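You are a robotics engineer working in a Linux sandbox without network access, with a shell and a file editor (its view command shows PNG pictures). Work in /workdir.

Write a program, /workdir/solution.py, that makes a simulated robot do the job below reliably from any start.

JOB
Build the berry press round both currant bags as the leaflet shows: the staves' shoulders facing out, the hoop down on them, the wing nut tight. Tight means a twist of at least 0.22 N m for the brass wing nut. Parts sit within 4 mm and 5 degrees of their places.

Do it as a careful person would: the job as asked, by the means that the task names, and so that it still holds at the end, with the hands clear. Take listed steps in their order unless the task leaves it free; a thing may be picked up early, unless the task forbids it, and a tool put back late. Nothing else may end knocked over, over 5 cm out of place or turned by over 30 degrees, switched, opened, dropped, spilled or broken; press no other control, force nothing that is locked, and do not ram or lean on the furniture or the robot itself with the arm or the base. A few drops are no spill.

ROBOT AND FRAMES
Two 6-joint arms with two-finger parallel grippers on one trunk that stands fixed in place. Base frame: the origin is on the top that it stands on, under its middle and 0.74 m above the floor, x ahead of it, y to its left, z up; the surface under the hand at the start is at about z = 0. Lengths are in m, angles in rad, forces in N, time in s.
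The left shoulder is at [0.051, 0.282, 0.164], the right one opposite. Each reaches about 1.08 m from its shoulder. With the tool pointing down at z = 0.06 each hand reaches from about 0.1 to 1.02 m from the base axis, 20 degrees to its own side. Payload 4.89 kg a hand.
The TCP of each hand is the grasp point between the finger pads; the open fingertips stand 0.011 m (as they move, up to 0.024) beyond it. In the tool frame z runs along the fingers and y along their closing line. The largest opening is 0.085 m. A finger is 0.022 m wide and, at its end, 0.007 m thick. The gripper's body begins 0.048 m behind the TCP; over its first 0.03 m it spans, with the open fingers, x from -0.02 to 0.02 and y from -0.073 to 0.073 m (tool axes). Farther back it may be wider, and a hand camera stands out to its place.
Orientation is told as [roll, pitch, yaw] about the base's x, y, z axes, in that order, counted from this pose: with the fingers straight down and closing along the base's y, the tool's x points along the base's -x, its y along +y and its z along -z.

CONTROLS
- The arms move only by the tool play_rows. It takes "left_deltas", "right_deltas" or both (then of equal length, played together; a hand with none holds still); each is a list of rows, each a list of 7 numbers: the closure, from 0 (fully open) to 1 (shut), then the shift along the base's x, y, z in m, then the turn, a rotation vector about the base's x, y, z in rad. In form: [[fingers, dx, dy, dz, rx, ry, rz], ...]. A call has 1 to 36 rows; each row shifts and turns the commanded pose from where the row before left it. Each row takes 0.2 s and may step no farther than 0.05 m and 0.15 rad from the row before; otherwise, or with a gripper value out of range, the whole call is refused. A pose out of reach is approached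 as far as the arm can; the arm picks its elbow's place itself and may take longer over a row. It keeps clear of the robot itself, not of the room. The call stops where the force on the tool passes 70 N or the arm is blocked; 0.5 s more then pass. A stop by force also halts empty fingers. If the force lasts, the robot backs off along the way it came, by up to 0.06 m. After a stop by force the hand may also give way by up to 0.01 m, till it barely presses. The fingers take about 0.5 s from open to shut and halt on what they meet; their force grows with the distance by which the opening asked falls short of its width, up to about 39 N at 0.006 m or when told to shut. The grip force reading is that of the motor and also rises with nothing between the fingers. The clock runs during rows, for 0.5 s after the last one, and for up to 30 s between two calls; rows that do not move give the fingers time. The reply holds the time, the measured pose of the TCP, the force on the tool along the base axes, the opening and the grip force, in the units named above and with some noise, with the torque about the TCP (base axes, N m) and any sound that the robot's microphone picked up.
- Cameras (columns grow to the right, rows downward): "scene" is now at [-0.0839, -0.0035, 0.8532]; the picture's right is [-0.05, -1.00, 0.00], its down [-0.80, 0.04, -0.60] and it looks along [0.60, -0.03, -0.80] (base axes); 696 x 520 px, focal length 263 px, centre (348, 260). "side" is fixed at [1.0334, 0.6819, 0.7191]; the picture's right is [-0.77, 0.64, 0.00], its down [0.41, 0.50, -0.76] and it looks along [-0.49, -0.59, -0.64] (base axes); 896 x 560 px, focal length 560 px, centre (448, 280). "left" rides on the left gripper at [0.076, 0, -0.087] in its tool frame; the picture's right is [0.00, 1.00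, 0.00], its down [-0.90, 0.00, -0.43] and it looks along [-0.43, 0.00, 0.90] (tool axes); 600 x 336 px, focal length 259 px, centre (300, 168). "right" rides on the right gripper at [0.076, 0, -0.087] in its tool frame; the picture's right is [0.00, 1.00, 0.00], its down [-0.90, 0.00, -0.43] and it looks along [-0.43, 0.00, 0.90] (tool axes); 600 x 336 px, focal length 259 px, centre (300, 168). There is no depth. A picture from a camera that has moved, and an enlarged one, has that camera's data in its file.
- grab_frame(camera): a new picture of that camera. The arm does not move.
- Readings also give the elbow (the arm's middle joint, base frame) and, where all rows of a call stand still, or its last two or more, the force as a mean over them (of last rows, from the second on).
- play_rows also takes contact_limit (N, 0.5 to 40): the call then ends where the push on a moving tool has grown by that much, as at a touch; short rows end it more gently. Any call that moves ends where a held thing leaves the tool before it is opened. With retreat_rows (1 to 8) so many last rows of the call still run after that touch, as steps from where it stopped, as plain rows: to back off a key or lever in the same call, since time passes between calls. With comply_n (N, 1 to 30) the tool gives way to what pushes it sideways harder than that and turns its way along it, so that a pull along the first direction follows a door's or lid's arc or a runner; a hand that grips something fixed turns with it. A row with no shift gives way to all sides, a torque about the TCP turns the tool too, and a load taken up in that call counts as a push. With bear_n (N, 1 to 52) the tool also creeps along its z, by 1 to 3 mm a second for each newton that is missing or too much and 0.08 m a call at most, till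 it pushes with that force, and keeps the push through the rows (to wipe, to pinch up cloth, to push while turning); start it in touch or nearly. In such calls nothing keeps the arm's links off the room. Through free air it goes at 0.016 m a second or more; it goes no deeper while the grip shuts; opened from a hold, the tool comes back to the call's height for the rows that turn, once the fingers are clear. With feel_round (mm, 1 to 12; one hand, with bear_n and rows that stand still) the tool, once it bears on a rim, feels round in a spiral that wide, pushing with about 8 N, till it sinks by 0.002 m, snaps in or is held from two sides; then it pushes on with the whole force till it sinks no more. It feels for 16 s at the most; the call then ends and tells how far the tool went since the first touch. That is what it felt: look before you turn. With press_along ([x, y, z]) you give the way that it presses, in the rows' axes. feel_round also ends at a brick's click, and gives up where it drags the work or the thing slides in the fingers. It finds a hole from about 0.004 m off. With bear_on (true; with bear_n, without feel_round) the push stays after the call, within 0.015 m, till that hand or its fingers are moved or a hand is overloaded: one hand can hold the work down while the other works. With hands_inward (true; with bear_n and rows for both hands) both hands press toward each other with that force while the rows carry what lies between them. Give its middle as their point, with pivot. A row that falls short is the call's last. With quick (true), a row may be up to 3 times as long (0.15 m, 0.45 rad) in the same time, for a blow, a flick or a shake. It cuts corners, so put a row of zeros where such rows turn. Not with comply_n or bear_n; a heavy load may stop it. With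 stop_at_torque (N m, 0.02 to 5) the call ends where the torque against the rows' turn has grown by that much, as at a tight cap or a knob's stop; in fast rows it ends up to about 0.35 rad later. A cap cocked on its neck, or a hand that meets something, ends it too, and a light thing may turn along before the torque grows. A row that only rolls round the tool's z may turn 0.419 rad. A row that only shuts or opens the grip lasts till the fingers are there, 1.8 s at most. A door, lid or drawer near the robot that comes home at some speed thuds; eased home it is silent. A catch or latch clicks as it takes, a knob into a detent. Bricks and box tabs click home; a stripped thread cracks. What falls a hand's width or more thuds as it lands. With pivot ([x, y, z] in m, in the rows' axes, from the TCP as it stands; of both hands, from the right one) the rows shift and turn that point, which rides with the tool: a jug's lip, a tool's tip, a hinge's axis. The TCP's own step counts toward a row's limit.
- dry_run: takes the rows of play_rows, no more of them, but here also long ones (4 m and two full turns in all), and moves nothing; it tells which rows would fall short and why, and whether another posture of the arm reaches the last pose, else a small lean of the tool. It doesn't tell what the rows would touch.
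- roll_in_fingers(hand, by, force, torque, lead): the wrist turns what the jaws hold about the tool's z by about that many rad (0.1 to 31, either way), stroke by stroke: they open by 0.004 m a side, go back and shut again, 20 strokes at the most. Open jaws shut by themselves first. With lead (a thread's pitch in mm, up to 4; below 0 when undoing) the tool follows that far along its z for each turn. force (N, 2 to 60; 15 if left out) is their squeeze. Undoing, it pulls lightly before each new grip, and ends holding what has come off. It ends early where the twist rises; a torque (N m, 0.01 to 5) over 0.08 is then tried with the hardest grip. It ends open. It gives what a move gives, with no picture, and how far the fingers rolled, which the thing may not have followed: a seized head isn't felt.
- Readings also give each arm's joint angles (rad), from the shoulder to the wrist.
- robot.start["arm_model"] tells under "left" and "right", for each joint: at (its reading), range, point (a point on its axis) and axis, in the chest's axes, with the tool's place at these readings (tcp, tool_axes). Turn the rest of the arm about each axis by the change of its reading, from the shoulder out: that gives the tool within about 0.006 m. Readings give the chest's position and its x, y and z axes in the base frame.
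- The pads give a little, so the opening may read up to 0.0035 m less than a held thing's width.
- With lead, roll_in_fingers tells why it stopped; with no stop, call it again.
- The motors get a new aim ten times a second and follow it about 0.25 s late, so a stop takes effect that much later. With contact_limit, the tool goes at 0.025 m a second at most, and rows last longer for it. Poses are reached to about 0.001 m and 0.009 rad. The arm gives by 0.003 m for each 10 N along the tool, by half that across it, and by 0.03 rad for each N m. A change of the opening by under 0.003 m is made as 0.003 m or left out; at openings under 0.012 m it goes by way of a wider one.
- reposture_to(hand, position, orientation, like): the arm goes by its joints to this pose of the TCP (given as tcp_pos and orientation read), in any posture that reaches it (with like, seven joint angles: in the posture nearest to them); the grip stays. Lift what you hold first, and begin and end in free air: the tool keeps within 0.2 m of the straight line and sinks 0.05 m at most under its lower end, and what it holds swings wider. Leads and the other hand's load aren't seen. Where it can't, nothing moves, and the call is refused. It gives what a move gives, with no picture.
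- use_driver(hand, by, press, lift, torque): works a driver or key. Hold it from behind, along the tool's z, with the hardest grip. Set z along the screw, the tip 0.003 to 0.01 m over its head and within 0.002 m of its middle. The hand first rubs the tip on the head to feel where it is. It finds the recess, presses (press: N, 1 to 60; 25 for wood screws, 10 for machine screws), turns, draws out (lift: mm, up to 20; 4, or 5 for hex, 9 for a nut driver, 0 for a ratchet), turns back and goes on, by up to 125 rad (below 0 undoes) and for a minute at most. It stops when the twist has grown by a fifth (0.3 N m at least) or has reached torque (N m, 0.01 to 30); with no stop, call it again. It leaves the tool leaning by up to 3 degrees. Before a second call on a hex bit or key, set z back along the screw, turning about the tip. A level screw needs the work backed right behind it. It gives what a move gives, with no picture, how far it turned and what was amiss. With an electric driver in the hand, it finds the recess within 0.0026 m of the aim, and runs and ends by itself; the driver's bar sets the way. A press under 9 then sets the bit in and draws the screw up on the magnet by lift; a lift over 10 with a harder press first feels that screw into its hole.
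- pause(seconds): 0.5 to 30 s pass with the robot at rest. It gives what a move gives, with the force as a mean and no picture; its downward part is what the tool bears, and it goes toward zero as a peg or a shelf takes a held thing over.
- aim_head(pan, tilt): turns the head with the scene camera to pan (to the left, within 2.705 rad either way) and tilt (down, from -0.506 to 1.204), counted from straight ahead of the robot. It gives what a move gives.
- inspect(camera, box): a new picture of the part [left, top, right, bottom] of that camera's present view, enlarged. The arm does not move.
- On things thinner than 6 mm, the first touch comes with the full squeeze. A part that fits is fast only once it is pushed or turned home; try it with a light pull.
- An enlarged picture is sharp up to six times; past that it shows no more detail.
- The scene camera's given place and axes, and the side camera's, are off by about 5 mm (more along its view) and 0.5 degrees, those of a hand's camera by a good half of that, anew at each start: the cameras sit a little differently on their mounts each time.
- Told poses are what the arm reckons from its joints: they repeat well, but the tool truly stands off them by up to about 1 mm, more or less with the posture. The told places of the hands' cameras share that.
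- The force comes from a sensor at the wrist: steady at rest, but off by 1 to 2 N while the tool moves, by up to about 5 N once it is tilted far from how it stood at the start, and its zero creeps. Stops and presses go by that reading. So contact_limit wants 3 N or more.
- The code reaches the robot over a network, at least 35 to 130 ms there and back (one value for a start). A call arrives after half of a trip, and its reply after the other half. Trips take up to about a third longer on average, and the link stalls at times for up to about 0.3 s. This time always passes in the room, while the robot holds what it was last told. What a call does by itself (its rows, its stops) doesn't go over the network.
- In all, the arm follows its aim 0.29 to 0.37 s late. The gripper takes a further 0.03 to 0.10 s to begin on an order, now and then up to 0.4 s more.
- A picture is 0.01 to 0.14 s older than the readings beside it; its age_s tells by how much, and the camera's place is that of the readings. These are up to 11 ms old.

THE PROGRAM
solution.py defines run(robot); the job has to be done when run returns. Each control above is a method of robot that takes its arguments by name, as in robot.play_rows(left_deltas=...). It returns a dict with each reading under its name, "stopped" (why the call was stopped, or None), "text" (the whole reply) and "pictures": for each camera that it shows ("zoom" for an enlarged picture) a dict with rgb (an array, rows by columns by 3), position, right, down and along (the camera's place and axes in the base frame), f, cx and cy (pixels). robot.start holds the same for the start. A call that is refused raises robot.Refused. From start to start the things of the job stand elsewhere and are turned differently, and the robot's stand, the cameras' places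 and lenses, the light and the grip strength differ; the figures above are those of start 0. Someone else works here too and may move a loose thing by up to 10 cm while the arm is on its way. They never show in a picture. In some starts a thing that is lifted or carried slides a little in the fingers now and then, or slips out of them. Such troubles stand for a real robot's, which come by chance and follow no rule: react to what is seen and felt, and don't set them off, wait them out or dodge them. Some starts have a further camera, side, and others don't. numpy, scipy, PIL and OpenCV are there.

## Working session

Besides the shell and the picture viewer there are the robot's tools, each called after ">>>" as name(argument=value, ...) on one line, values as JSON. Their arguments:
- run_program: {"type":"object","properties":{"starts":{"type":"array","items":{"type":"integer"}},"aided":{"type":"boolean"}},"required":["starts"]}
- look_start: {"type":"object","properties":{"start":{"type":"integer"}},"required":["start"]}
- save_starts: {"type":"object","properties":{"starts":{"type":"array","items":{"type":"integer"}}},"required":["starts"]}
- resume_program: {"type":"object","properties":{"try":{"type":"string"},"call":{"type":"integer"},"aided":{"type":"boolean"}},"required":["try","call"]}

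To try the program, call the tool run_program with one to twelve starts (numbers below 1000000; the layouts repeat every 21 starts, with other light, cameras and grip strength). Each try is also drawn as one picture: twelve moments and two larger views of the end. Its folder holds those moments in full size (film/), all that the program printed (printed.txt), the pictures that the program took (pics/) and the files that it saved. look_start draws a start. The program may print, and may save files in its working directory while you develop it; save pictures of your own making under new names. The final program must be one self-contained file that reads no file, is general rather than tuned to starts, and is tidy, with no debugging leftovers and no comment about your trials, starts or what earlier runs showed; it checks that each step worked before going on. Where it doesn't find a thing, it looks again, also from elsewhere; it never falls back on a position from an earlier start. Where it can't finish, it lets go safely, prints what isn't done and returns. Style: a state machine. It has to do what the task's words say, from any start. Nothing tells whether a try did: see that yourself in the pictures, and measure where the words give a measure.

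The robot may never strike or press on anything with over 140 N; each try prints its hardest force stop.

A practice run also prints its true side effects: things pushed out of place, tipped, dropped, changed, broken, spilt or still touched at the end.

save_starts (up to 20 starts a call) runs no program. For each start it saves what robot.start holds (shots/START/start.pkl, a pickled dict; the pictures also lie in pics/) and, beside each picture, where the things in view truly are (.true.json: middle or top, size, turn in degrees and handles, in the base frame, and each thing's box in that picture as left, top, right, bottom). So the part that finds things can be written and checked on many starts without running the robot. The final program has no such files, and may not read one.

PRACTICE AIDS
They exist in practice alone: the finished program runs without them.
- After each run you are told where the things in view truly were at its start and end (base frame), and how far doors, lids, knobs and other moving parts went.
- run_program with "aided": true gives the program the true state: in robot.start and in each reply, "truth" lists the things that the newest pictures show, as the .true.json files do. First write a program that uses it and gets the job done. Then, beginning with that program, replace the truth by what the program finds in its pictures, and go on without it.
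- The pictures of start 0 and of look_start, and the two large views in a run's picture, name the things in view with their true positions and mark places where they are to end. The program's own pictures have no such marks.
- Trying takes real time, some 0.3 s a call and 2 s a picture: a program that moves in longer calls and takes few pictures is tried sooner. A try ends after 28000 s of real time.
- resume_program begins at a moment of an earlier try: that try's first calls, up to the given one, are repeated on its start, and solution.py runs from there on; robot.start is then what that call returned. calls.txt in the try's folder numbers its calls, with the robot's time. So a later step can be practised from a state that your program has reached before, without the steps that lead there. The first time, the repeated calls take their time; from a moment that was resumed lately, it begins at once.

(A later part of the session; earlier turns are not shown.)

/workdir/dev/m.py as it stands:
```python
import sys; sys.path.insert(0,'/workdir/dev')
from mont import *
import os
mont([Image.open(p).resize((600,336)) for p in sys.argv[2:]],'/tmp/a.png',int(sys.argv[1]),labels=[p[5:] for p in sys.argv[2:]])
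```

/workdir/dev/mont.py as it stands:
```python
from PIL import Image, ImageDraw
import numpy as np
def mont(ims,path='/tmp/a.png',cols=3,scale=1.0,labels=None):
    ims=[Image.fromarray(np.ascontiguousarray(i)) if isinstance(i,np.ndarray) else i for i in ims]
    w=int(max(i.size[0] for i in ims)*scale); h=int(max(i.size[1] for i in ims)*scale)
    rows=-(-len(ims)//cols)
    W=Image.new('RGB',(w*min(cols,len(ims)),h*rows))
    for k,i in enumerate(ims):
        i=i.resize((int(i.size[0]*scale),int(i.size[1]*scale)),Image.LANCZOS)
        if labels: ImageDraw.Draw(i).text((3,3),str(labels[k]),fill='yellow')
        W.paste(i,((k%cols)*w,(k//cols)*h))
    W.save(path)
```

>>> run_program(starts=[65,66,72,73,74,75,76])

```text
start 65: the program ran to its end; ended at 2707 s after 1413 calls; force stops 0; side effects: none; picture: runs/037_start65/film.png
truly, at the start (base frame, m): red press base middle [0.509, 0.033, 0.099], turned 85.0 degrees; oak press stave middle [0.32, -0.366, 0.009], turned -7.0 degrees; oak press stave middle [0.528, -0.277, 0.056], turned -179.0 degrees; oak press stave middle [0.403, -0.251, 0.056], turned -180.0 degrees; oak press stave middle [0.329, -0.142, 0.015], turned 96.0 degrees; oak press stave middle [0.403, -0.139, 0.056], turned -180.0 degrees; oak press stave middle [0.529, -0.455, 0.009], turned 98.0 degrees; oak press stave middle [0.617, -0.147, 0.056], turned -19.0 degrees; oak press stave middle [0.346, -0.231, 0.048], turned -94.0 degrees; oak press stave middle [0.468, -0.195, 0.056], turned 0.0 degrees; oak press stave middle [0.468, -0.139, 0.056], turned 0.0 degrees; muslin currant bag middle [0.547, -0.181, 0.043], turned 90.0 degrees; half-round press board middle [0.623, 0.506, 0.019], turned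 41.0 degrees; dark press block middle [0.43, 0.51, 0.018], turned 50.0 degrees; muslin currant bag middle [0.574, -0.346, 0.043], turned 9.0 degrees; half-round press board middle [0.662, 0.226, 0.02], turned -164.0 degrees
truly, at the end (base frame, m): red press base middle [0.509, 0.033, 0.099], turned 85.0 degrees; oak press stave middle [0.494, -0.033, 0.078], turned -95.0 degrees; oak press stave middle [0.561, 0.008, 0.078], turned -23.0 degrees; oak press stave middle [0.437, 0.06, 0.078], turned 157.0 degrees; oak press stave middle [0.534, -0.024, 0.078], turned -59.0 degrees; oak press stave middle [0.542, 0.085, 0.078], turned 49.0 degrees; oak press stave middle [0.455, -0.017, 0.078], turned -131.0 degrees; oak press stave middle [0.464, 0.091, 0.078], turned 122.0 degrees; oak press stave middle [0.433, 0.018, 0.078], turned -167.0 degrees; oak press stave middle [0.564, 0.049, 0.078], turned 13.0 degrees; oak press stave middle [0.504, 0.1, 0.078], turned 85.0 degrees; muslin currant bag middle [0.468, 0.035, 0.065], turned 84.0 degrees; half-round press board middle [0.53, 0.03, 0.114], turned -95.0 degrees; dark press block middle [0.498, 0.058, 0.14], turned -94.0 degrees; muslin currant bag middle [0.53, 0.031, 0.065], turned -95.0 degrees; half-round press board middle [0.467, 0.035, 0.114], turned 86.0 degrees
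!! Setback the stave is not where it was
!! Setback the left arm did not arrive: stopped in row 7 (left hand): the held thing left the tool; the commanded pose is now the measured one
!! Setback the board is not where it was
!! Setback the board is not where it was
!! Setback the board does not lie as it seemed
!! Setback the board does not go down
!! Setback the board does not go down
!! Setback the board does not go down
!! Setback the board does not go down
!! Setback the board does not go down
!! Setback the board does not go down
!! Setback the board did not come up
  final hoop 0 0.592 1.41 0.681
  final board 0 0.69 0.737 0.549
  final board 1 0.712 0.944 0.89
  final block 0 0.618 1.69 0.461
  final block 1 0.721 2.56 1.36
  final plate 0 0.678 0.653 0.744
The press is built and its nut is tight.

start 66: the program ran to its end; ended at 1378 s after 726 calls; force stops 0; side effects: none; picture: runs/037_start66/film.png
truly, at the start (base frame, m): red press base middle [0.487, 0.082, 0.099], turned 93.0 degrees; oak press stave middle [0.305, -0.315, 0.009], turned -91.0 degrees; oak press stave middle [0.597, -0.07, 0.056], turned 24.0 degrees; oak press stave middle [0.402, -0.205, 0.056], turned 180.0 degrees; oak press stave middle [0.362, -0.091, 0.048], turned 170.0 degrees; oak press stave middle [0.3, -0.184, 0.009], turned 1.0 degrees; oak press stave middle [0.499, -0.253, 0.056], turned -79.0 degrees; oak press stave middle [0.607, -0.3, 0.056], turned -105.0 degrees; oak press stave middle [0.467, -0.205, 0.056], turned 0.0 degrees; oak press stave middle [0.402, -0.101, 0.056], turned 2.0 degrees; oak press stave middle [0.35, -0.229, 0.048], turned -21.0 degrees; muslin currant bag middle [0.556, -0.156, 0.043], turned -91.0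 degrees; half-round press board middle [0.637, 0.556, 0.022], turned 48.0 degrees; dark press block middle [0.465, 0.561, 0.018], turned -53.0 degrees; muslin currant bag middle [0.55, -0.275, 0.043], turned -90.0 degrees; half-round press board middle [0.623, 0.323, 0.022], turned -85.0 degrees
truly, at the end (base frame, m): red press base middle [0.487, 0.082, 0.099], turned 93.0 degrees; oak press stave middle [0.481, 0.014, 0.078], turned -87.0 degrees; oak press stave middle [0.474, 0.148, 0.078], turned 93.0 degrees; oak press stave middle [0.413, 0.099, 0.078], turned 165.0 degrees; oak press stave middle [0.436, 0.134, 0.078], turned 129.0 degrees; oak press stave middle [0.441, 0.026, 0.078], turned -123.0 degrees; oak press stave middle [0.542, 0.064, 0.078], turned -16.0 degrees; oak press stave middle [0.519, 0.029, 0.078], turned -52.0 degrees; oak press stave middle [0.54, 0.105, 0.078], turned 21.0 degrees; oak press stave middle [0.514, 0.137, 0.078], turned 57.0 degrees; oak press stave middle [0.415, 0.058, 0.078], turned -159.0 degrees; muslin currant bag middle [0.508, 0.083, 0.065], turned -88.0 degrees; half-round press board middle [0.445, 0.08, 0.114], turned 93.0 degrees; dark press block middle [0.476, 0.105, 0.14], turned 92.0 degrees; muslin currant bag middle [0.447, 0.08, 0.065], turned 93.0 degrees; half-round press board middle [0.511, 0.082, 0.114], turned -87.0 degrees
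  final hoop 0 0.667 0.581 0.436
  final board 0 0.714 0.812 0.474
  final board 1 0.655 1.36 0.978
  final block 0 0.644 0.5 0.561
  final block 1 0.686 1.26 0.812
  final plate 0 0.774 0.513 0.446
The press is built and its nut is tight.

start 72: the program ran to its end; ended at 1485 s after 733 calls; force stops 0; side effects: none; picture: runs/037_start72/film.png
truly, at the start (base frame, m): red press base middle [0.472, -0.1, 0.099], turned 90.0 degrees; oak press stave middle [0.519, -0.629, 0.009], turned 142.0 degrees; oak press stave middle [0.567, -0.212, 0.015], turned -18.0 degrees; oak press stave middle [0.402, -0.405, 0.056], turned 180.0 degrees; oak press stave middle [0.402, -0.349, 0.056], turned 180.0 degrees; oak press stave middle [0.402, -0.293, 0.056], turned 180.0 degrees; oak press stave middle [0.628, -0.516, 0.056], turned -75.0 degrees; oak press stave middle [0.467, -0.461, 0.056], turned 0.0 degrees; oak press stave middle [0.349, -0.363, 0.048], turned 5.0 degrees; oak press stave middle [0.467, -0.349, 0.056], turned 0.0 degrees; oak press stave middle [0.345, -0.244, 0.015], turned -148.0 degrees; muslin currant bag middle [0.553, -0.351, 0.043], turned 92.0 degrees; half-round press board middle [0.643, 0.294, 0.022], turned -105.0 degrees; dark press block middle [0.562, 0.36, 0.02], turned -31.0 degrees; muslin currant bag middle [0.55, -0.475, 0.043], turned -90.0 degrees; half-round press board middle [0.603, 0.142, 0.022], turned -92.0 degrees
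truly, at the end (base frame, m): red press base middle [0.472, -0.1, 0.099], turned 90.0 degrees; oak press stave middle [0.462, -0.167, 0.078], turned -90.0 degrees; oak press stave middle [0.501, -0.155, 0.078], turned -54.0 degrees; oak press stave middle [0.526, -0.079, 0.078], turned 18.0 degrees; oak press stave middle [0.422, -0.046, 0.078], turned 126.0 degrees; oak press stave middle [0.462, -0.033, 0.078], turned 90.0 degrees; oak press stave middle [0.526, -0.121, 0.078], turned -18.0 degrees; oak press stave middle [0.398, -0.12, 0.078], turned -162.0 degrees; oak press stave middle [0.398, -0.079, 0.078], turned 163.0 degrees; oak press stave middle [0.502, -0.046, 0.078], turned 54.0 degrees; oak press stave middle [0.423, -0.154, 0.078], turned -126.0 degrees; muslin currant bag middle [0.431, -0.099, 0.065], turned 91.0 degrees; half-round press board middle [0.429, -0.101, 0.114], turned 90.0 degrees; dark press block middle [0.462, -0.126, 0.14], turned 90.0 degrees; muslin currant bag middle [0.492, -0.1, 0.065], turned -91.0 degrees; half-round press board middle [0.495, -0.101, 0.114], turned -90.0 degrees
  final hoop 0 0.683 0.54 0.69
  final board 0 0.717 1.28 0.374
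  final board 1 0.743 1.16 0.292
  final block 0 0.672 1.58 0.14
  final block 1 0.744 0.321 0.941
  final plate 0 0.78 1.17 0.996
The press is built and its nut is tight.

start 73: the program ran to its end; ended at 1391 s after 685 calls; force stops 0; side effects: none; picture: runs/037_start73/film.png
truly, at the start (base frame, m): red press base middle [0.458, -0.121, 0.099], turned -91.0 degrees; oak press stave middle [0.634, -0.642, 0.009], turned 61.0 degrees; oak press stave middle [0.402, -0.461, 0.056], turned -180.0 degrees; oak press stave middle [0.35, -0.402, 0.048], turned -69.0 degrees; oak press stave middle [0.348, -0.274, 0.048], turned -180.0 degrees; oak press stave middle [0.428, -0.369, 0.056], turned 1.0 degrees; oak press stave middle [0.565, -0.599, 0.009], turned 116.0 degrees; oak press stave middle [0.506, -0.615, 0.015], turned 172.0 degrees; oak press stave middle [0.345, -0.355, 0.048], turned 17.0 degrees; oak press stave middle [0.467, -0.349, 0.056], turned 0.0 degrees; oak press stave middle [0.467, -0.293, 0.056], turned 0.0 degrees; muslin currant bag middle [0.525, -0.364, 0.043], turned -84.0 degrees; half-round press board middle [0.606, 0.274, 0.022], turned 93.0 degrees; dark press block middle [0.469, 0.336, 0.02], turned 17.0 degrees; muslin currant bag middle [0.595, -0.494, 0.043], turned 3.0 degrees; half-round press board middle [0.618, 0.13, 0.022], turned -87.0 degrees
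truly, at the end (base frame, m): red press base middle [0.458, -0.121, 0.099], turned -91.0 degrees; oak press stave middle [0.428, -0.175, 0.078], turned -127.0 degrees; oak press stave middle [0.531, -0.144, 0.078], turned -19.0 degrees; oak press stave middle [0.404, -0.141, 0.078], turned -162.0 degrees; oak press stave middle [0.43, -0.066, 0.078], turned 125.0 degrees; oak press stave middle [0.405, -0.099, 0.078], turned 161.0 degrees; oak press stave middle [0.467, -0.189, 0.078], turned -92.0 degrees; oak press stave middle [0.506, -0.177, 0.078], turned -56.0 degrees; oak press stave middle [0.532, -0.102, 0.078], turned 17.0 degrees; oak press stave middle [0.508, -0.068, 0.078], turned 54.0 degrees; oak press stave middle [0.469, -0.055, 0.078], turned 89.0 degrees; muslin currant bag middle [0.437, -0.119, 0.065], turned 90.0 degrees; half-round press board middle [0.435, -0.12, 0.114], turned 89.0 degrees; dark press block middle [0.467, -0.146, 0.14], turned -91.0 degrees; muslin currant bag middle [0.498, -0.122, 0.065], turned -92.0 degrees; half-round press board middle [0.5, -0.123, 0.114], turned -92.0 degrees
  final hoop 0 0.628 0.717 0.309
  final board 0 0.655 1.05 0.394
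  final board 1 0.689 0.862 0.359
  final block 0 0.728 0.36 0.244
  final block 1 0.62 0.568 0.226
  final plate 0 0.766 0.438 0.557
The press is built and its nut is tight.

start 74: the program ran to its end; ended at 1297 s after 667 calls; force stops 0; side effects: none; picture: runs/037_start74/film.png
truly, at the start (base frame, m): red press base middle [0.472, -0.1, 0.099], turned 90.0 degrees; oak press stave middle [0.402, -0.517, 0.056], turned -180.0 degrees; oak press stave middle [0.402, -0.461, 0.056], turned -180.0 degrees; oak press stave middle [0.402, -0.405, 0.056], turned -180.0 degrees; oak press stave middle [0.349, -0.404, 0.048], turned -143.0 degrees; oak press stave middle [0.402, -0.293, 0.056], turned -180.0 degrees; oak press stave middle [0.547, -0.39, 0.056], turned -125.0 degrees; oak press stave middle [0.644, -0.298, 0.056], turned -116.0 degrees; oak press stave middle [0.343, -0.336, 0.048], turned -35.0 degrees; oak press stave middle [0.363, -0.285, 0.048], turned -21.0 degrees; oak press stave middle [0.437, -0.399, 0.056], turned -173.0 degrees; muslin currant bag middle [0.537, -0.302, 0.043], turned 97.0 degrees; half-round press board middle [0.629, 0.316, 0.022], turned -83.0 degrees; dark press block middle [0.449, 0.366, 0.019], turned 37.0 degrees; muslin currant bag middle [0.511, -0.483, 0.043], turned 67.0 degrees; half-round press board middle [0.649, 0.101, 0.022], turned 95.0 degrees
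truly, at the end (base frame, m): red press base middle [0.472, -0.1, 0.099], turned 90.0 degrees; oak press stave middle [0.501, -0.154, 0.078], turned -54.0 degrees; oak press stave middle [0.462, -0.167, 0.078], turned -91.0 degrees; oak press stave middle [0.398, -0.121, 0.078], turned -162.0 degrees; oak press stave middle [0.423, -0.154, 0.078], turned -126.0 degrees; oak press stave middle [0.462, -0.033, 0.078], turned 90.0 degrees; oak press stave middle [0.399, -0.079, 0.078], turned 162.0 degrees; oak press stave middle [0.423, -0.046, 0.078], turned 126.0 degrees; oak press stave middle [0.526, -0.079, 0.078], turned 18.0 degrees; oak press stave middle [0.501, -0.046, 0.078], turned 54.0 degrees; oak press stave middle [0.526, -0.121, 0.078], turned -18.0 degrees; muslin currant bag middle [0.493, -0.102, 0.065], turned -90.0 degrees; half-round press board middle [0.495, -0.1, 0.114], turned -90.0 degrees; dark press block middle [0.463, -0.075, 0.14], turned 90.0 degrees; muslin currant bag middle [0.431, -0.101, 0.065], turned 89.0 degrees; half-round press board middle [0.429, -0.1, 0.114], turned 90.0 degrees
  final hoop 0 0.68 0.873 0.463
  final board 0 0.616 1.42 0.231
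  final board 1 0.662 1.19 0.172
  final block 0 0.656 0.701 0.279
  final block 1 0.728 0.535 0.17
  final plate 0 0.723 0.462 0.757
The press is built and its nut is tight.

start 75: the program ran to its end; ended at 1741 s after 845 calls; force stops 0; side effects: none; picture: runs/037_start75/film.png
truly, at the start (base frame, m): red press base middle [0.472, 0.0, 0.099], turned 90.0 degrees; oak press stave middle [0.444, -0.126, 0.042], turned -6.0 degrees; oak press stave middle [0.606, -0.432, 0.056], turned -123.0 degrees; oak press stave middle [0.314, -0.268, 0.009], turned -67.0 degrees; oak press stave middle [0.402, -0.249, 0.056], turned 180.0 degrees; oak press stave middle [0.402, -0.193, 0.056], turned 180.0 degrees; oak press stave middle [0.494, -0.444, 0.056], turned -177.0 degrees; oak press stave middle [0.658, -0.104, 0.009], turned -151.0 degrees; oak press stave middle [0.467, -0.305, 0.056], turned 0.0 degrees; oak press stave middle [0.352, -0.175, 0.048], turned -58.0 degrees; oak press stave middle [0.355, -0.223, 0.048], turned 66.0 degrees; muslin currant bag middle [0.546, -0.235, 0.043], turned 90.0 degrees; half-round press board middle [0.593, 0.461, 0.021], turned -80.0 degrees; dark press block middle [0.367, 0.438, 0.019], turned -91.0 degrees; muslin currant bag middle [0.55, -0.375, 0.043], turned -90.0 degrees; half-round press board middle [0.648, 0.225, 0.022], turned 119.0 degrees
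truly, at the end (base frame, m): red press base middle [0.472, 0.0, 0.099], turned 90.0 degrees; oak press stave middle [0.502, -0.054, 0.078], turned -55.0 degrees; oak press stave middle [0.526, -0.021, 0.078], turned -18.0 degrees; oak press stave middle [0.462, -0.067, 0.078], turned -90.0 degrees; oak press stave middle [0.423, 0.054, 0.078], turned 126.0 degrees; oak press stave middle [0.462, 0.067, 0.078], turned 90.0 degrees; oak press stave middle [0.398, -0.021, 0.078], turned -162.0 degrees; oak press stave middle [0.423, -0.055, 0.078], turned -126.0 degrees; oak press stave middle [0.526, 0.02, 0.078], turned 19.0 degrees; oak press stave middle [0.502, 0.054, 0.078], turned 54.0 degrees; oak press stave middle [0.399, 0.02, 0.078], turned 162.0 degrees; muslin currant bag middle [0.491, -0.001, 0.065], turned -90.0 degrees; half-round press board middle [0.43, -0.001, 0.114], turned 90.0 degrees; dark press block middle [0.461, 0.025, 0.14], turned 90.0 degrees; muslin currant bag middle [0.431, -0.002, 0.065], turned 88.0 degrees; half-round press board middle [0.494, 0.0, 0.114], turned -90.0 degrees
!! Setback the left arm did not arrive: stopped in row 7 (left hand): the held thing left the tool; the commanded pose is now the measured one
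  final hoop 0 0.715 0.958 0.474
  final board 0 0.728 1.17 0.186
  final board 1 0.768 0.882 0.385
  final block 0 0.739 0.795 0.594
  final block 1 0.778 0.593 0.928
  final plate 0 0.781 0.42 0.757
The press is built and its nut is tight.

start 76: the program ran to its end; ended at 1576 s after 778 calls; force stops 0; side effects: none; picture: runs/037_start76/film.png
truly, at the start (base frame, m): red press base middle [0.472, 0.1, 0.099], turned 90.0 degrees; oak press stave middle [0.441, -0.435, 0.01], turned 164.0 degrees; oak press stave middle [0.469, -0.05, 0.048], turned 93.0 degrees; oak press stave middle [0.314, -0.231, 0.009], turned -63.0 degrees; oak press stave middle [0.402, -0.149, 0.056], turned -180.0 degrees; oak press stave middle [0.346, -0.092, 0.048], turned -175.0 degrees; oak press stave middle [0.595, -0.277, 0.056], turned 72.0 degrees; oak press stave middle [0.363, -0.025, 0.013], turned 90.0 degrees; oak press stave middle [0.434, -0.21, 0.056], turned -143.0 degrees; oak press stave middle [0.467, -0.149, 0.056], turned 0.0 degrees; oak press stave middle [0.347, -0.154, 0.048], turned 2.0 degrees; muslin currant bag middle [0.547, -0.112, 0.043], turned 48.0 degrees; half-round press board middle [0.659, 0.555, 0.018], turned -83.0 degrees; dark press block middle [0.491, 0.562, 0.019], turned 114.0 degrees; muslin currant bag middle [0.581, -0.364, 0.041], turned -50.0 degrees; half-round press board middle [0.654, 0.399, 0.02], turned -161.0 degrees
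truly, at the end (base frame, m): red press base middle [0.472, 0.1, 0.099], turned 90.0 degrees; oak press stave middle [0.501, 0.046, 0.078], turned -54.0 degrees; oak press stave middle [0.462, 0.167, 0.078], turned 90.0 degrees; oak press stave middle [0.462, 0.033, 0.078], turned -89.0 degrees; oak press stave middle [0.526, 0.12, 0.078], turned 18.0 degrees; oak press stave middle [0.501, 0.155, 0.078], turned 54.0 degrees; oak press stave middle [0.526, 0.079, 0.078], turned -18.0 degrees; oak press stave middle [0.423, 0.046, 0.078], turned -125.0 degrees; oak press stave middle [0.399, 0.079, 0.078], turned -162.0 degrees; oak press stave middle [0.423, 0.154, 0.078], turned 126.0 degrees; oak press stave middle [0.399, 0.121, 0.078], turned 162.0 degrees; muslin currant bag middle [0.493, 0.099, 0.065], turned -88.0 degrees; half-round press board middle [0.43, 0.099, 0.114], turned 90.0 degrees; dark press block middle [0.462, 0.124, 0.14], turned 90.0 degrees; muslin currant bag middle [0.432, 0.099, 0.065], turned 90.0 degrees; half-round press board middle [0.495, 0.1, 0.114], turned -91.0 degrees
  final hoop 0 0.77 1.02 0.457
  final board 0 0.776 0.835 0.311
  final board 1 0.763 1.24 1.31
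  final block 0 0.699 0.428 0.613
  final block 1 0.762 0.916 0.742
  final plate 0 0.783 0.842 0.655
The press is built and its nut is tight.
```

```bash
cd /workdir; grep -v " at \[\|checkpoint\|leaflet\|  base \|  again\|audit stave" runs/037_start65/log.txt | awk '/== hoop/{f=1} f' | cut -c1-150 | head -120
```

```text
 534   709 == hoop 0 left [0.465 0.291 0.025] merit 0.852 16 10 give 0 t 160.4
 538   714   seen 0.86 newest 0.86 [-0.08 0.624 0.055] 0.417 tilt 0.268 z 16.7
 541   716   seen 0.889 newest 0.884 [-0.025 0.028 -0.285] 0.293 tilt 0.498 z 16.2
 544   718   gripped 0 34.7 [-0.1 -0.3 0.4]
 547   726   in hand 0.862 0.811 [0.039 0.524 -0.529] [-0.243 -0.772 -0.076] 14
 551   733   lowered [0.77 -0.146 0.178] [0.2 -0.1 0.4] [0.12 0.08 -0.01] True
 558   738   seen 0.814 newest 0.788 [-0.2 0.7 -1.2] 0.745 tilt 0.474 z 103.2
 558   738   misfit 1.23 0.748
 558   742 == board 1 left [0.661 0.226 0.021] merit 0.437 16 3 give 0 t 1047.3
 562   748   seen 0.884 newest 0.884 [2 -0.3 -0.1] 0.757 tilt 8.35 z 0.511
 565   749   seen 0.863 newest 0.806 [-0.3 0.2 -1.1] 0.553 tilt 8.88 z -0.959
 568   751   gripped 0 34.7 [0.6 -0.7 0.4]
 570   753 !! Setback the left arm did not arrive: stopped in row 7 (left hand): the held thing left the tool; the commanded pose is now the measured 
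 605   778   audit hoop 0 0.572 1.26 0.699 True
 605   778   audit board 0 0.36 3.18 1.02 False
 605   778   audit board 1 0.325 2.36 0.131 False
 605   785       search board False 0.519 0.256 0.375
 605   786       search board False 0.382 0.256 0.383
 605   787       search board False 0.23 0.149 0.199
 605   788       search board False 0.225 0.256 0.383
 605   790       search board False 0.207 0.149 0.199
 605   791       search board False 0.188 0.256 0.603
 605   792   reconsider nut 0.614 0.612 0.112
 605   794   reconsider board 0.603 0.374 170.5
 605   794 stock left missing {}
 605   796 == board 1 left [0.623 0.506 0.02] merit 0.437 16 3 give 0 t 1110.6
 608   804   seen 0.854 newest 0.854 [-1.9 -1.2 -0.3] 0.604 tilt 9.44 z 0.375
 611   806   seen 0.886 newest 0.847 [0.4 -0 -1.1] 0.17 tilt 9.3 z -0.72
 614   808   gripped 0 34.9 [-0.1 0.2 -0.1]
 617   814   in hand 0.824 0.783 [-0.8 -0.4 -1] [-1.2 0.5 0.3] 14
 621   822   lowered [-0.117 -0.449 0.062] [0.6 -1.1 0.3] [0.1 0.13 -0.04] True
 628   828   seen 0.848 newest 0.812 [-0.159 0.376 -0.622] 0.426 tilt 0.426 z 99.1
 628   828   misfit 0.992 0.427
 628   840 == board None left [0.641 0.105 0.015] merit 0.338 16 10 give 0 t 1174.7
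 631   846   seen 0.389 newest 0.389 [1.1 -0.1 0] 0.615 tilt 139.1 z -1.51
 631   846 !! Setback the board is not where it was
 665   867   audit board 0 0.347 2.1 1.1 False
 665   867   audit board 1 0.638 1.52 0.572 True
 665   873       search board False 0.636 0.427 0.469
 665   874       search board False 0.508 0.427 0.469
 665   875       search board False 0.387 0.205 0.212
 665   877       search board False 0.375 0.427 0.469
 665   878       search board False 0.323 0.373 0.329
 665   878       search board False 0.29 0.0724 0
 665   878       search board False 0.213 0.0617 0
 665   879       search board True 0.636 0.492 0.848
 665   881   reconsider nut 0.587 0.587 0.113
 665   881 stock left missing {}
 665   892 == board None left [0.647 0.104 0.013] merit 0.377 16 10 give 0 t 1226.8
 668   900   seen 0.878 newest 0.878 [-0.9 0.6 -0.2] 0.341 tilt 143.2 z 0.319
 671   902   seen 0.885 newest 0.822 [0 -0.2 -0.8] 0.27 tilt 143.0 z -0.383
 675   905   gripped -14.6 33.3 [0.2 0.1 16]
 678   910   in hand 0.195 0.247 [-11.1 0.8 -1.2] [0.3 -29.1 0.3] 11.9
 681   913   lowered [0.3 0.4 12.4] [0 0.1 0.7] [0 0 0.01] True
 687   917   seen 0.173 newest 0.162 [0.9 -1.1 0.2] 2.1 tilt 143.4 z 8.08
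 687   917 !! Setback the board is not where it was
 721   938   audit board 0 0.341 3.07 1 False
 721   938   audit board 1 0.665 1.69 0.618 True
 721   943       search board False 0.631 0.427 0.406
 721   944       search board False 0.579 0.427 0.406
 721   945       search board False 0.383 0.208 0.197
 721   946       search board False 0.307 0.384 0.397
 721   947       search board False 0.267 0.208 0.197
 721   947       search board False 0.176 0.0542 0
 721   947       search board False 0.166 0.0492 0
 721   949       search board True 0.631 0.49 0.479
 721   950   reconsider nut 0.608 0.608 180.0
 721   951   reconsider board 0.479 0.479 0
 721   951 stock left missing {}
 721   955 == board None left [0.549 0.358 0.041] merit 1.14 16 16 give 0 t 1316.9
 724   963   seen 0.492 newest 0.492 [0.777 -0.148 0.015] 0.891 tilt 97.5 z 12.3
 727   965   seen 0.451 newest 0.395 [0.262 -0.34 0.696] 0.86 tilt 97.7 z 13.1
 727   965 !! Setback the board does not lie as it seemed
 761   988   audit board 0 0.37 2.03 0.965 False
 761   988   audit board 1 0.699 1.37 0.59 True
 761   994   reconsider nut 0.623 0.623 179.9
 761   996   reconsider board 0.474 0.475 0.199
 761   996 stock left missing {}
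 761   999 == board None left [0.549 0.357 0.041] merit 1.14 16 16 give 0 t 1381.4
 764  1004   seen 0.443 newest 0.443 [-1.4 1.2 0] 0.535 tilt 91.8 z 12.1
 767  1006   seen 0.543 newest 0.656 [-0.152 0.043 -0.1] 0.392 tilt 91.4 z 12
 770  1008   gripped -0.1 34.6 [-0.3 -0.2 0.5]
 773  1014   in hand 0.64 0.589 [-0.617 -0.164 -0.436] [-1.2 0.3 0.9] 11.9
 773  1014   handover gap 18.9 [0.55 -0.478 -0.685] [-0.557 0.428 -0.712]
 779  1022   taken None 0.449 0.3 [-1.8 -2.7 2.8] 11.9
 785  1052   in hand 0.47 0.413 [-0.741 -0.258 -0.158] [0.248 0.284 -0.061] 14
 788  1056   lowered [-0.285 -0.114 0.382] [-1.2 0.5 1.4] [-0.08 -0.18 0] True
 794  1059   seen 0.466 newest 0.452 [-0.482 -0.104 -0.721] 0.336 tilt 0.32 z -0.859
 794  1061 == board 0 right [0.569 -0.476 0.013] merit 0.413 16 3 give 0 t 1474.3
 797  1065   seen 0.47 newest 0.47 [0.391 0.717 -0.024] 0.115 tilt 0.292 z -0.869
 800  1067   seen 0.51 newest 0.524 [0.027 -0.062 0.156] 0.205 tilt 0.254 z -0.702
 803  1069   gripped 0 34.7 [-0.7 1.1 1.2]
 806  1076   in hand 0.515 0.449 [0.761 -0.096 0.232] [1.5 -0.1 0.7] 14
 810  1082   lowered [-2.7 0.4 95.1] [-1.3 -1.2 3] [0.05 -0.21 -0.11] True
 813  1086   in hand 0.573 0.549 [-0.075 0.056 0.019] [0.178 -0.357 0.619] 14
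 817  1092   lowered [-3.3 -0.3 94.2] [-1.8 -0.8 2.2] [0 -0.23 -0.13] True
 821  1099   felt [2.3 -0.1 94.5] [-0.6 -0.7 2.7] [0.03 -0.11 -0.07]
 825  1105   felt [1.3 1.4 94.5] [-1.4 -1.3 3.1] [0 -0.16 -0.1]
 829  1110   felt [-1 2.4 94.6] [-0.9 -1.1 2.4] [0 -0.12 -0.09]
 833  1117   felt [-1.9 -1.1 94.4] [-1.5 -1.1 2.4] [0.02 -0.15 -0.1]
 837  1123   felt [-1 -1.6 94.7] [-1.1 -0.8 3.3] [0.04 -0.22 -0.12]
 841  1129   felt [1.4 -1.6 94.6] [-0.8 -1 3] [0.07 -0.15 -0.09]
 841  1129 !! Setback the board does not go down
 844  1197   in hand 0.408 0.363 [-0.12 0.214 0.158] [0.787 -0.239 0.03] 14
 848  1202   lowered [0.6 -0.8 2] [-0.2 0.9 0.8] [-0.12 -0.15 -0.07] True
 854  1205   seen 0.47 newest 0.407 [-0.432 -0.022 0.195] 0.51 tilt 0.325 z -0.537
 854  1207 == board 0 right [0.57 -0.476 0.013] merit 0.392 16 3 give 0 t 1610.2
 857  1211   seen 0.435 newest 0.435 [-0.6 -1.1 -0] 0.398 tilt 0.629 z -0.697
 860  1213   seen 0.498 newest 0.523 [0.393 0.064 0.343] 0.309 tilt 0.925 z -0.5
 863  1216   gripped 0 34.8 [-1.9 -0.6 3.3]
 866  1222   in hand 0.57 0.564 [-0.494 0.049 -0.094] [0.589 -0.109 0.658] 14
 870  1227   lowered [-3 -0.1 96.5] [-1.6 1.3 0.6] [-0.25 -0.21 0.14] True
 873  1230   in hand 0.597 0.549 [0 0 1] [0.673 -0.031 0.622] 14
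 877  1236   lowered [-3 0.4 96.2] [-1.3 1.5 1.4] [-0.2 -0.2 0.1] True
 881  1242   felt [2.1 0.1 96.1] [-0.9 1 1.8] [-0.12 -0.17 0.08]
 885  1247   felt [1 2.1 96.2] [-0.9 1.6 2.3] [-0.2 -0.21 0.1]
 889  1253   felt [-0.9 2.3 96.1] [-0.9 1.8 2.3] [-0.24 -0.16 0.08]
 893  1258   felt [-1.7 -0.1 96] [-1.4 2 1] [-0.23 -0.17 0.11]
 897  1265   felt [-1.3 -1.9 96.2] [-0.8 2 1.9] [-0.28 -0.17 0.08]
 901  1270   felt [0.6 -1.6 95.4] [-1.3 2 1.5] [-0.2 -0.19 0.11]
```

```bash
cd /workdir && grep -v " at \[\|checkpoint\|leaflet\|  base \|  again\|audit stave\|felt\|search" runs/037_start65/log.txt | awk '$1>1080 && $1<1260' | cut -c1-130 | head -60; ls runs/037_start65/ | grep "o0\(6[6-9]\|7\|80\)" | tr '\n' ' '
```

```text
1082  1643   in hand 0.403 0.306 [-0.152 0.351 -0.195] [0.1 0.178 -0.603] 14
1086  1648   lowered [0.8 0.4 2.8] [-1.7 -0.5 2.8] [0.09 -0.36 -0.07] True
1092  1652   seen 0.431 newest 0.445 [-0.8 0.6 -0.3] 1.06 tilt 0.53 z -0.682
1092  1654 == board 0 right [0.57 -0.475 0.014] merit 0.196 16 3 give 0 t 2080.9
1095  1656   seen 0.468 newest 0.468 [0.236 0.083 -0.028] 0.199 tilt 0.616 z -0.787
1098  1658   seen 0.435 newest 0.371 [-0.394 0.052 -0.068] 0.14 tilt 0.713 z -0.905
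1101  1660   gripped 0 35 [-1.5 -1.1 3]
1104  1667   in hand 0.526 0.482 [-0.8 -0.2 -0.4] [-1.1 0.7 0.4] 14
1109  1674   lowered [-3.1 0.6 96.6] [-0.7 0.7 0.9] [-0.1 -0.12 0.05] True
1112  1678   in hand 0.517 0.423 [-0.142 -0.082 -0.29] [0.428 -0.365 -0.495] 14
1116  1683   lowered [-3.2 0.3 96.5] [-0.9 1.6 0.8] [-0.21 -0.13 0.07] True
1140  1722 !! Setback the board does not go down
1143  1749   in hand 0.421 0.359 [-0.301 -0.231 -0.108] [-0 -0.2 0.8] 14
1146  1752   lowered [0.2 0.4 0.9] [-1.2 -1.4 3.8] [0.15 -0.41 -0.15] True
1152  1756   seen 0.428 newest 0.434 [0.9 -0.3 -0] 0.357 tilt 0.351 z -0.349
1152  1758 == board 0 right [0.571 -0.476 0.014] merit 0.176 16 3 give 0 t 2192.6
1155  1763   seen 0.439 newest 0.439 [0.404 -0.166 -0.083] 0.321 tilt 0.462 z -0.368
1158  1765   seen 0.421 newest 0.372 [0.402 -0.159 -0.317] 0.359 tilt 0.704 z -0.746
1161  1767   gripped 0 34.5 [-0.7 1 0.4]
1162  1768 !! Setback the board did not come up
1197  1793   audit board 0 0.37 1.58 0.328 False
1197  1793   audit board 1 0.707 1.14 0.518 True
1197  1799 stock right missing {}
1197  1800 == board 0 right [0.569 -0.49 0.014] merit 0.351 16 3 give 0 t 2247.4
1200  1805   seen 0.878 newest 0.878 [0.783 -0.015 -0.012] 0.239 tilt 0.805 z -0.689
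1203  1807   seen 0.866 newest 0.83 [0.146 0.285 0.744] 0.324 tilt 0.782 z -0.156
1206  1810   gripped 0 34.9 [-1.8 0.6 2.2]
1209  1817   in hand 0.856 0.811 [-0.126 -0.479 -0.019] [-0.227 -0.114 0.013] 14
1213  1827   lowered [0.1 -1 0.3] [-1.8 0.5 1.7] [-0.06 -0.26 -0.09] True
1220  1832   seen 0.836 newest 0.77 [0.018 -0.307 -0.483] 0.273 tilt 0.233 z 99.4
1220  1832   misfit 1.07 0.315
1227  1839   audit board 0 0.804 0.891 0.306 True
1227  1839   audit board 1 0.744 1.18 0.47 True
1227  1839   audit block 0 0.263 1.57 0.197 False
1227  1839   audit block 1 0.235 2.76 0.229 False
1227  1842 == block 0 left [0.509 0.488 0.02] merit 0.834 16 10 give 0 t 1443.6
1231  1848   seen 0.772 newest 0.772 [-0 -1.7 -0.1] 0.653 tilt 0.344 z 7.88
1234  1850   seen 0.812 newest 0.757 [0.171 -0.118 -0.499] 0.594 tilt 0.92 z 7.29
1237  1853   gripped 0 34.6 [0.6 0.2 -0.7]
1241  1864   in hand 0.8 0.756 [0.211 -0.083 0.07] [0.041 0.317 -0.238] 24
1245  1870   lowered [0.492 -0.204 -0.761] [-0.6 0.4 0.6] [-0.05 -0.04 -0.02] True
1252  1875   seen 0.837 newest 0.799 [-0.27 0.021 0.149] 0.412 tilt 0.335 z 128.1
1252  1875   misfit 0.399 0.372
1252  1877 == block 1 left [0.429 0.511 0.019] merit 0.731 16 10 give 0 t 2368.6
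1255  1882   seen 0.823 newest 0.823 [-0.698 0.057 -0.138] 0.783 tilt 10.7 z 0.203
1258  1884   seen 0.816 newest 0.705 [-0.1 -0.2 -1] 0.19 tilt 10.8 z -0.821
o0665_review.jpg o0665_stock.jpg o0671_approach.jpg o0678_held.jpg o0687_lost.jpg o0721_review.jpg o0721_stock.jpg o0727_doubt.jpg o0761_review.jpg o0761_stock.jpg o0767_approach.jpg o0773_held.jpg o0777_meet.jpg o0785_held.jpg o0794_put.jpg o0800_approach.jpg o0806_held.jpg o0807_base.jpg 
```

```bash
cd /workdir && R=runs/037_start65; python dev/m.py 3 $R/o0671_approach.jpg $R/o0678_held.jpg $R/o0727_doubt.jpg $R/o0794_put.jpg $R/o0800_approach.jpg $R/o0806_held.jpg
```

```text
(no output)
```

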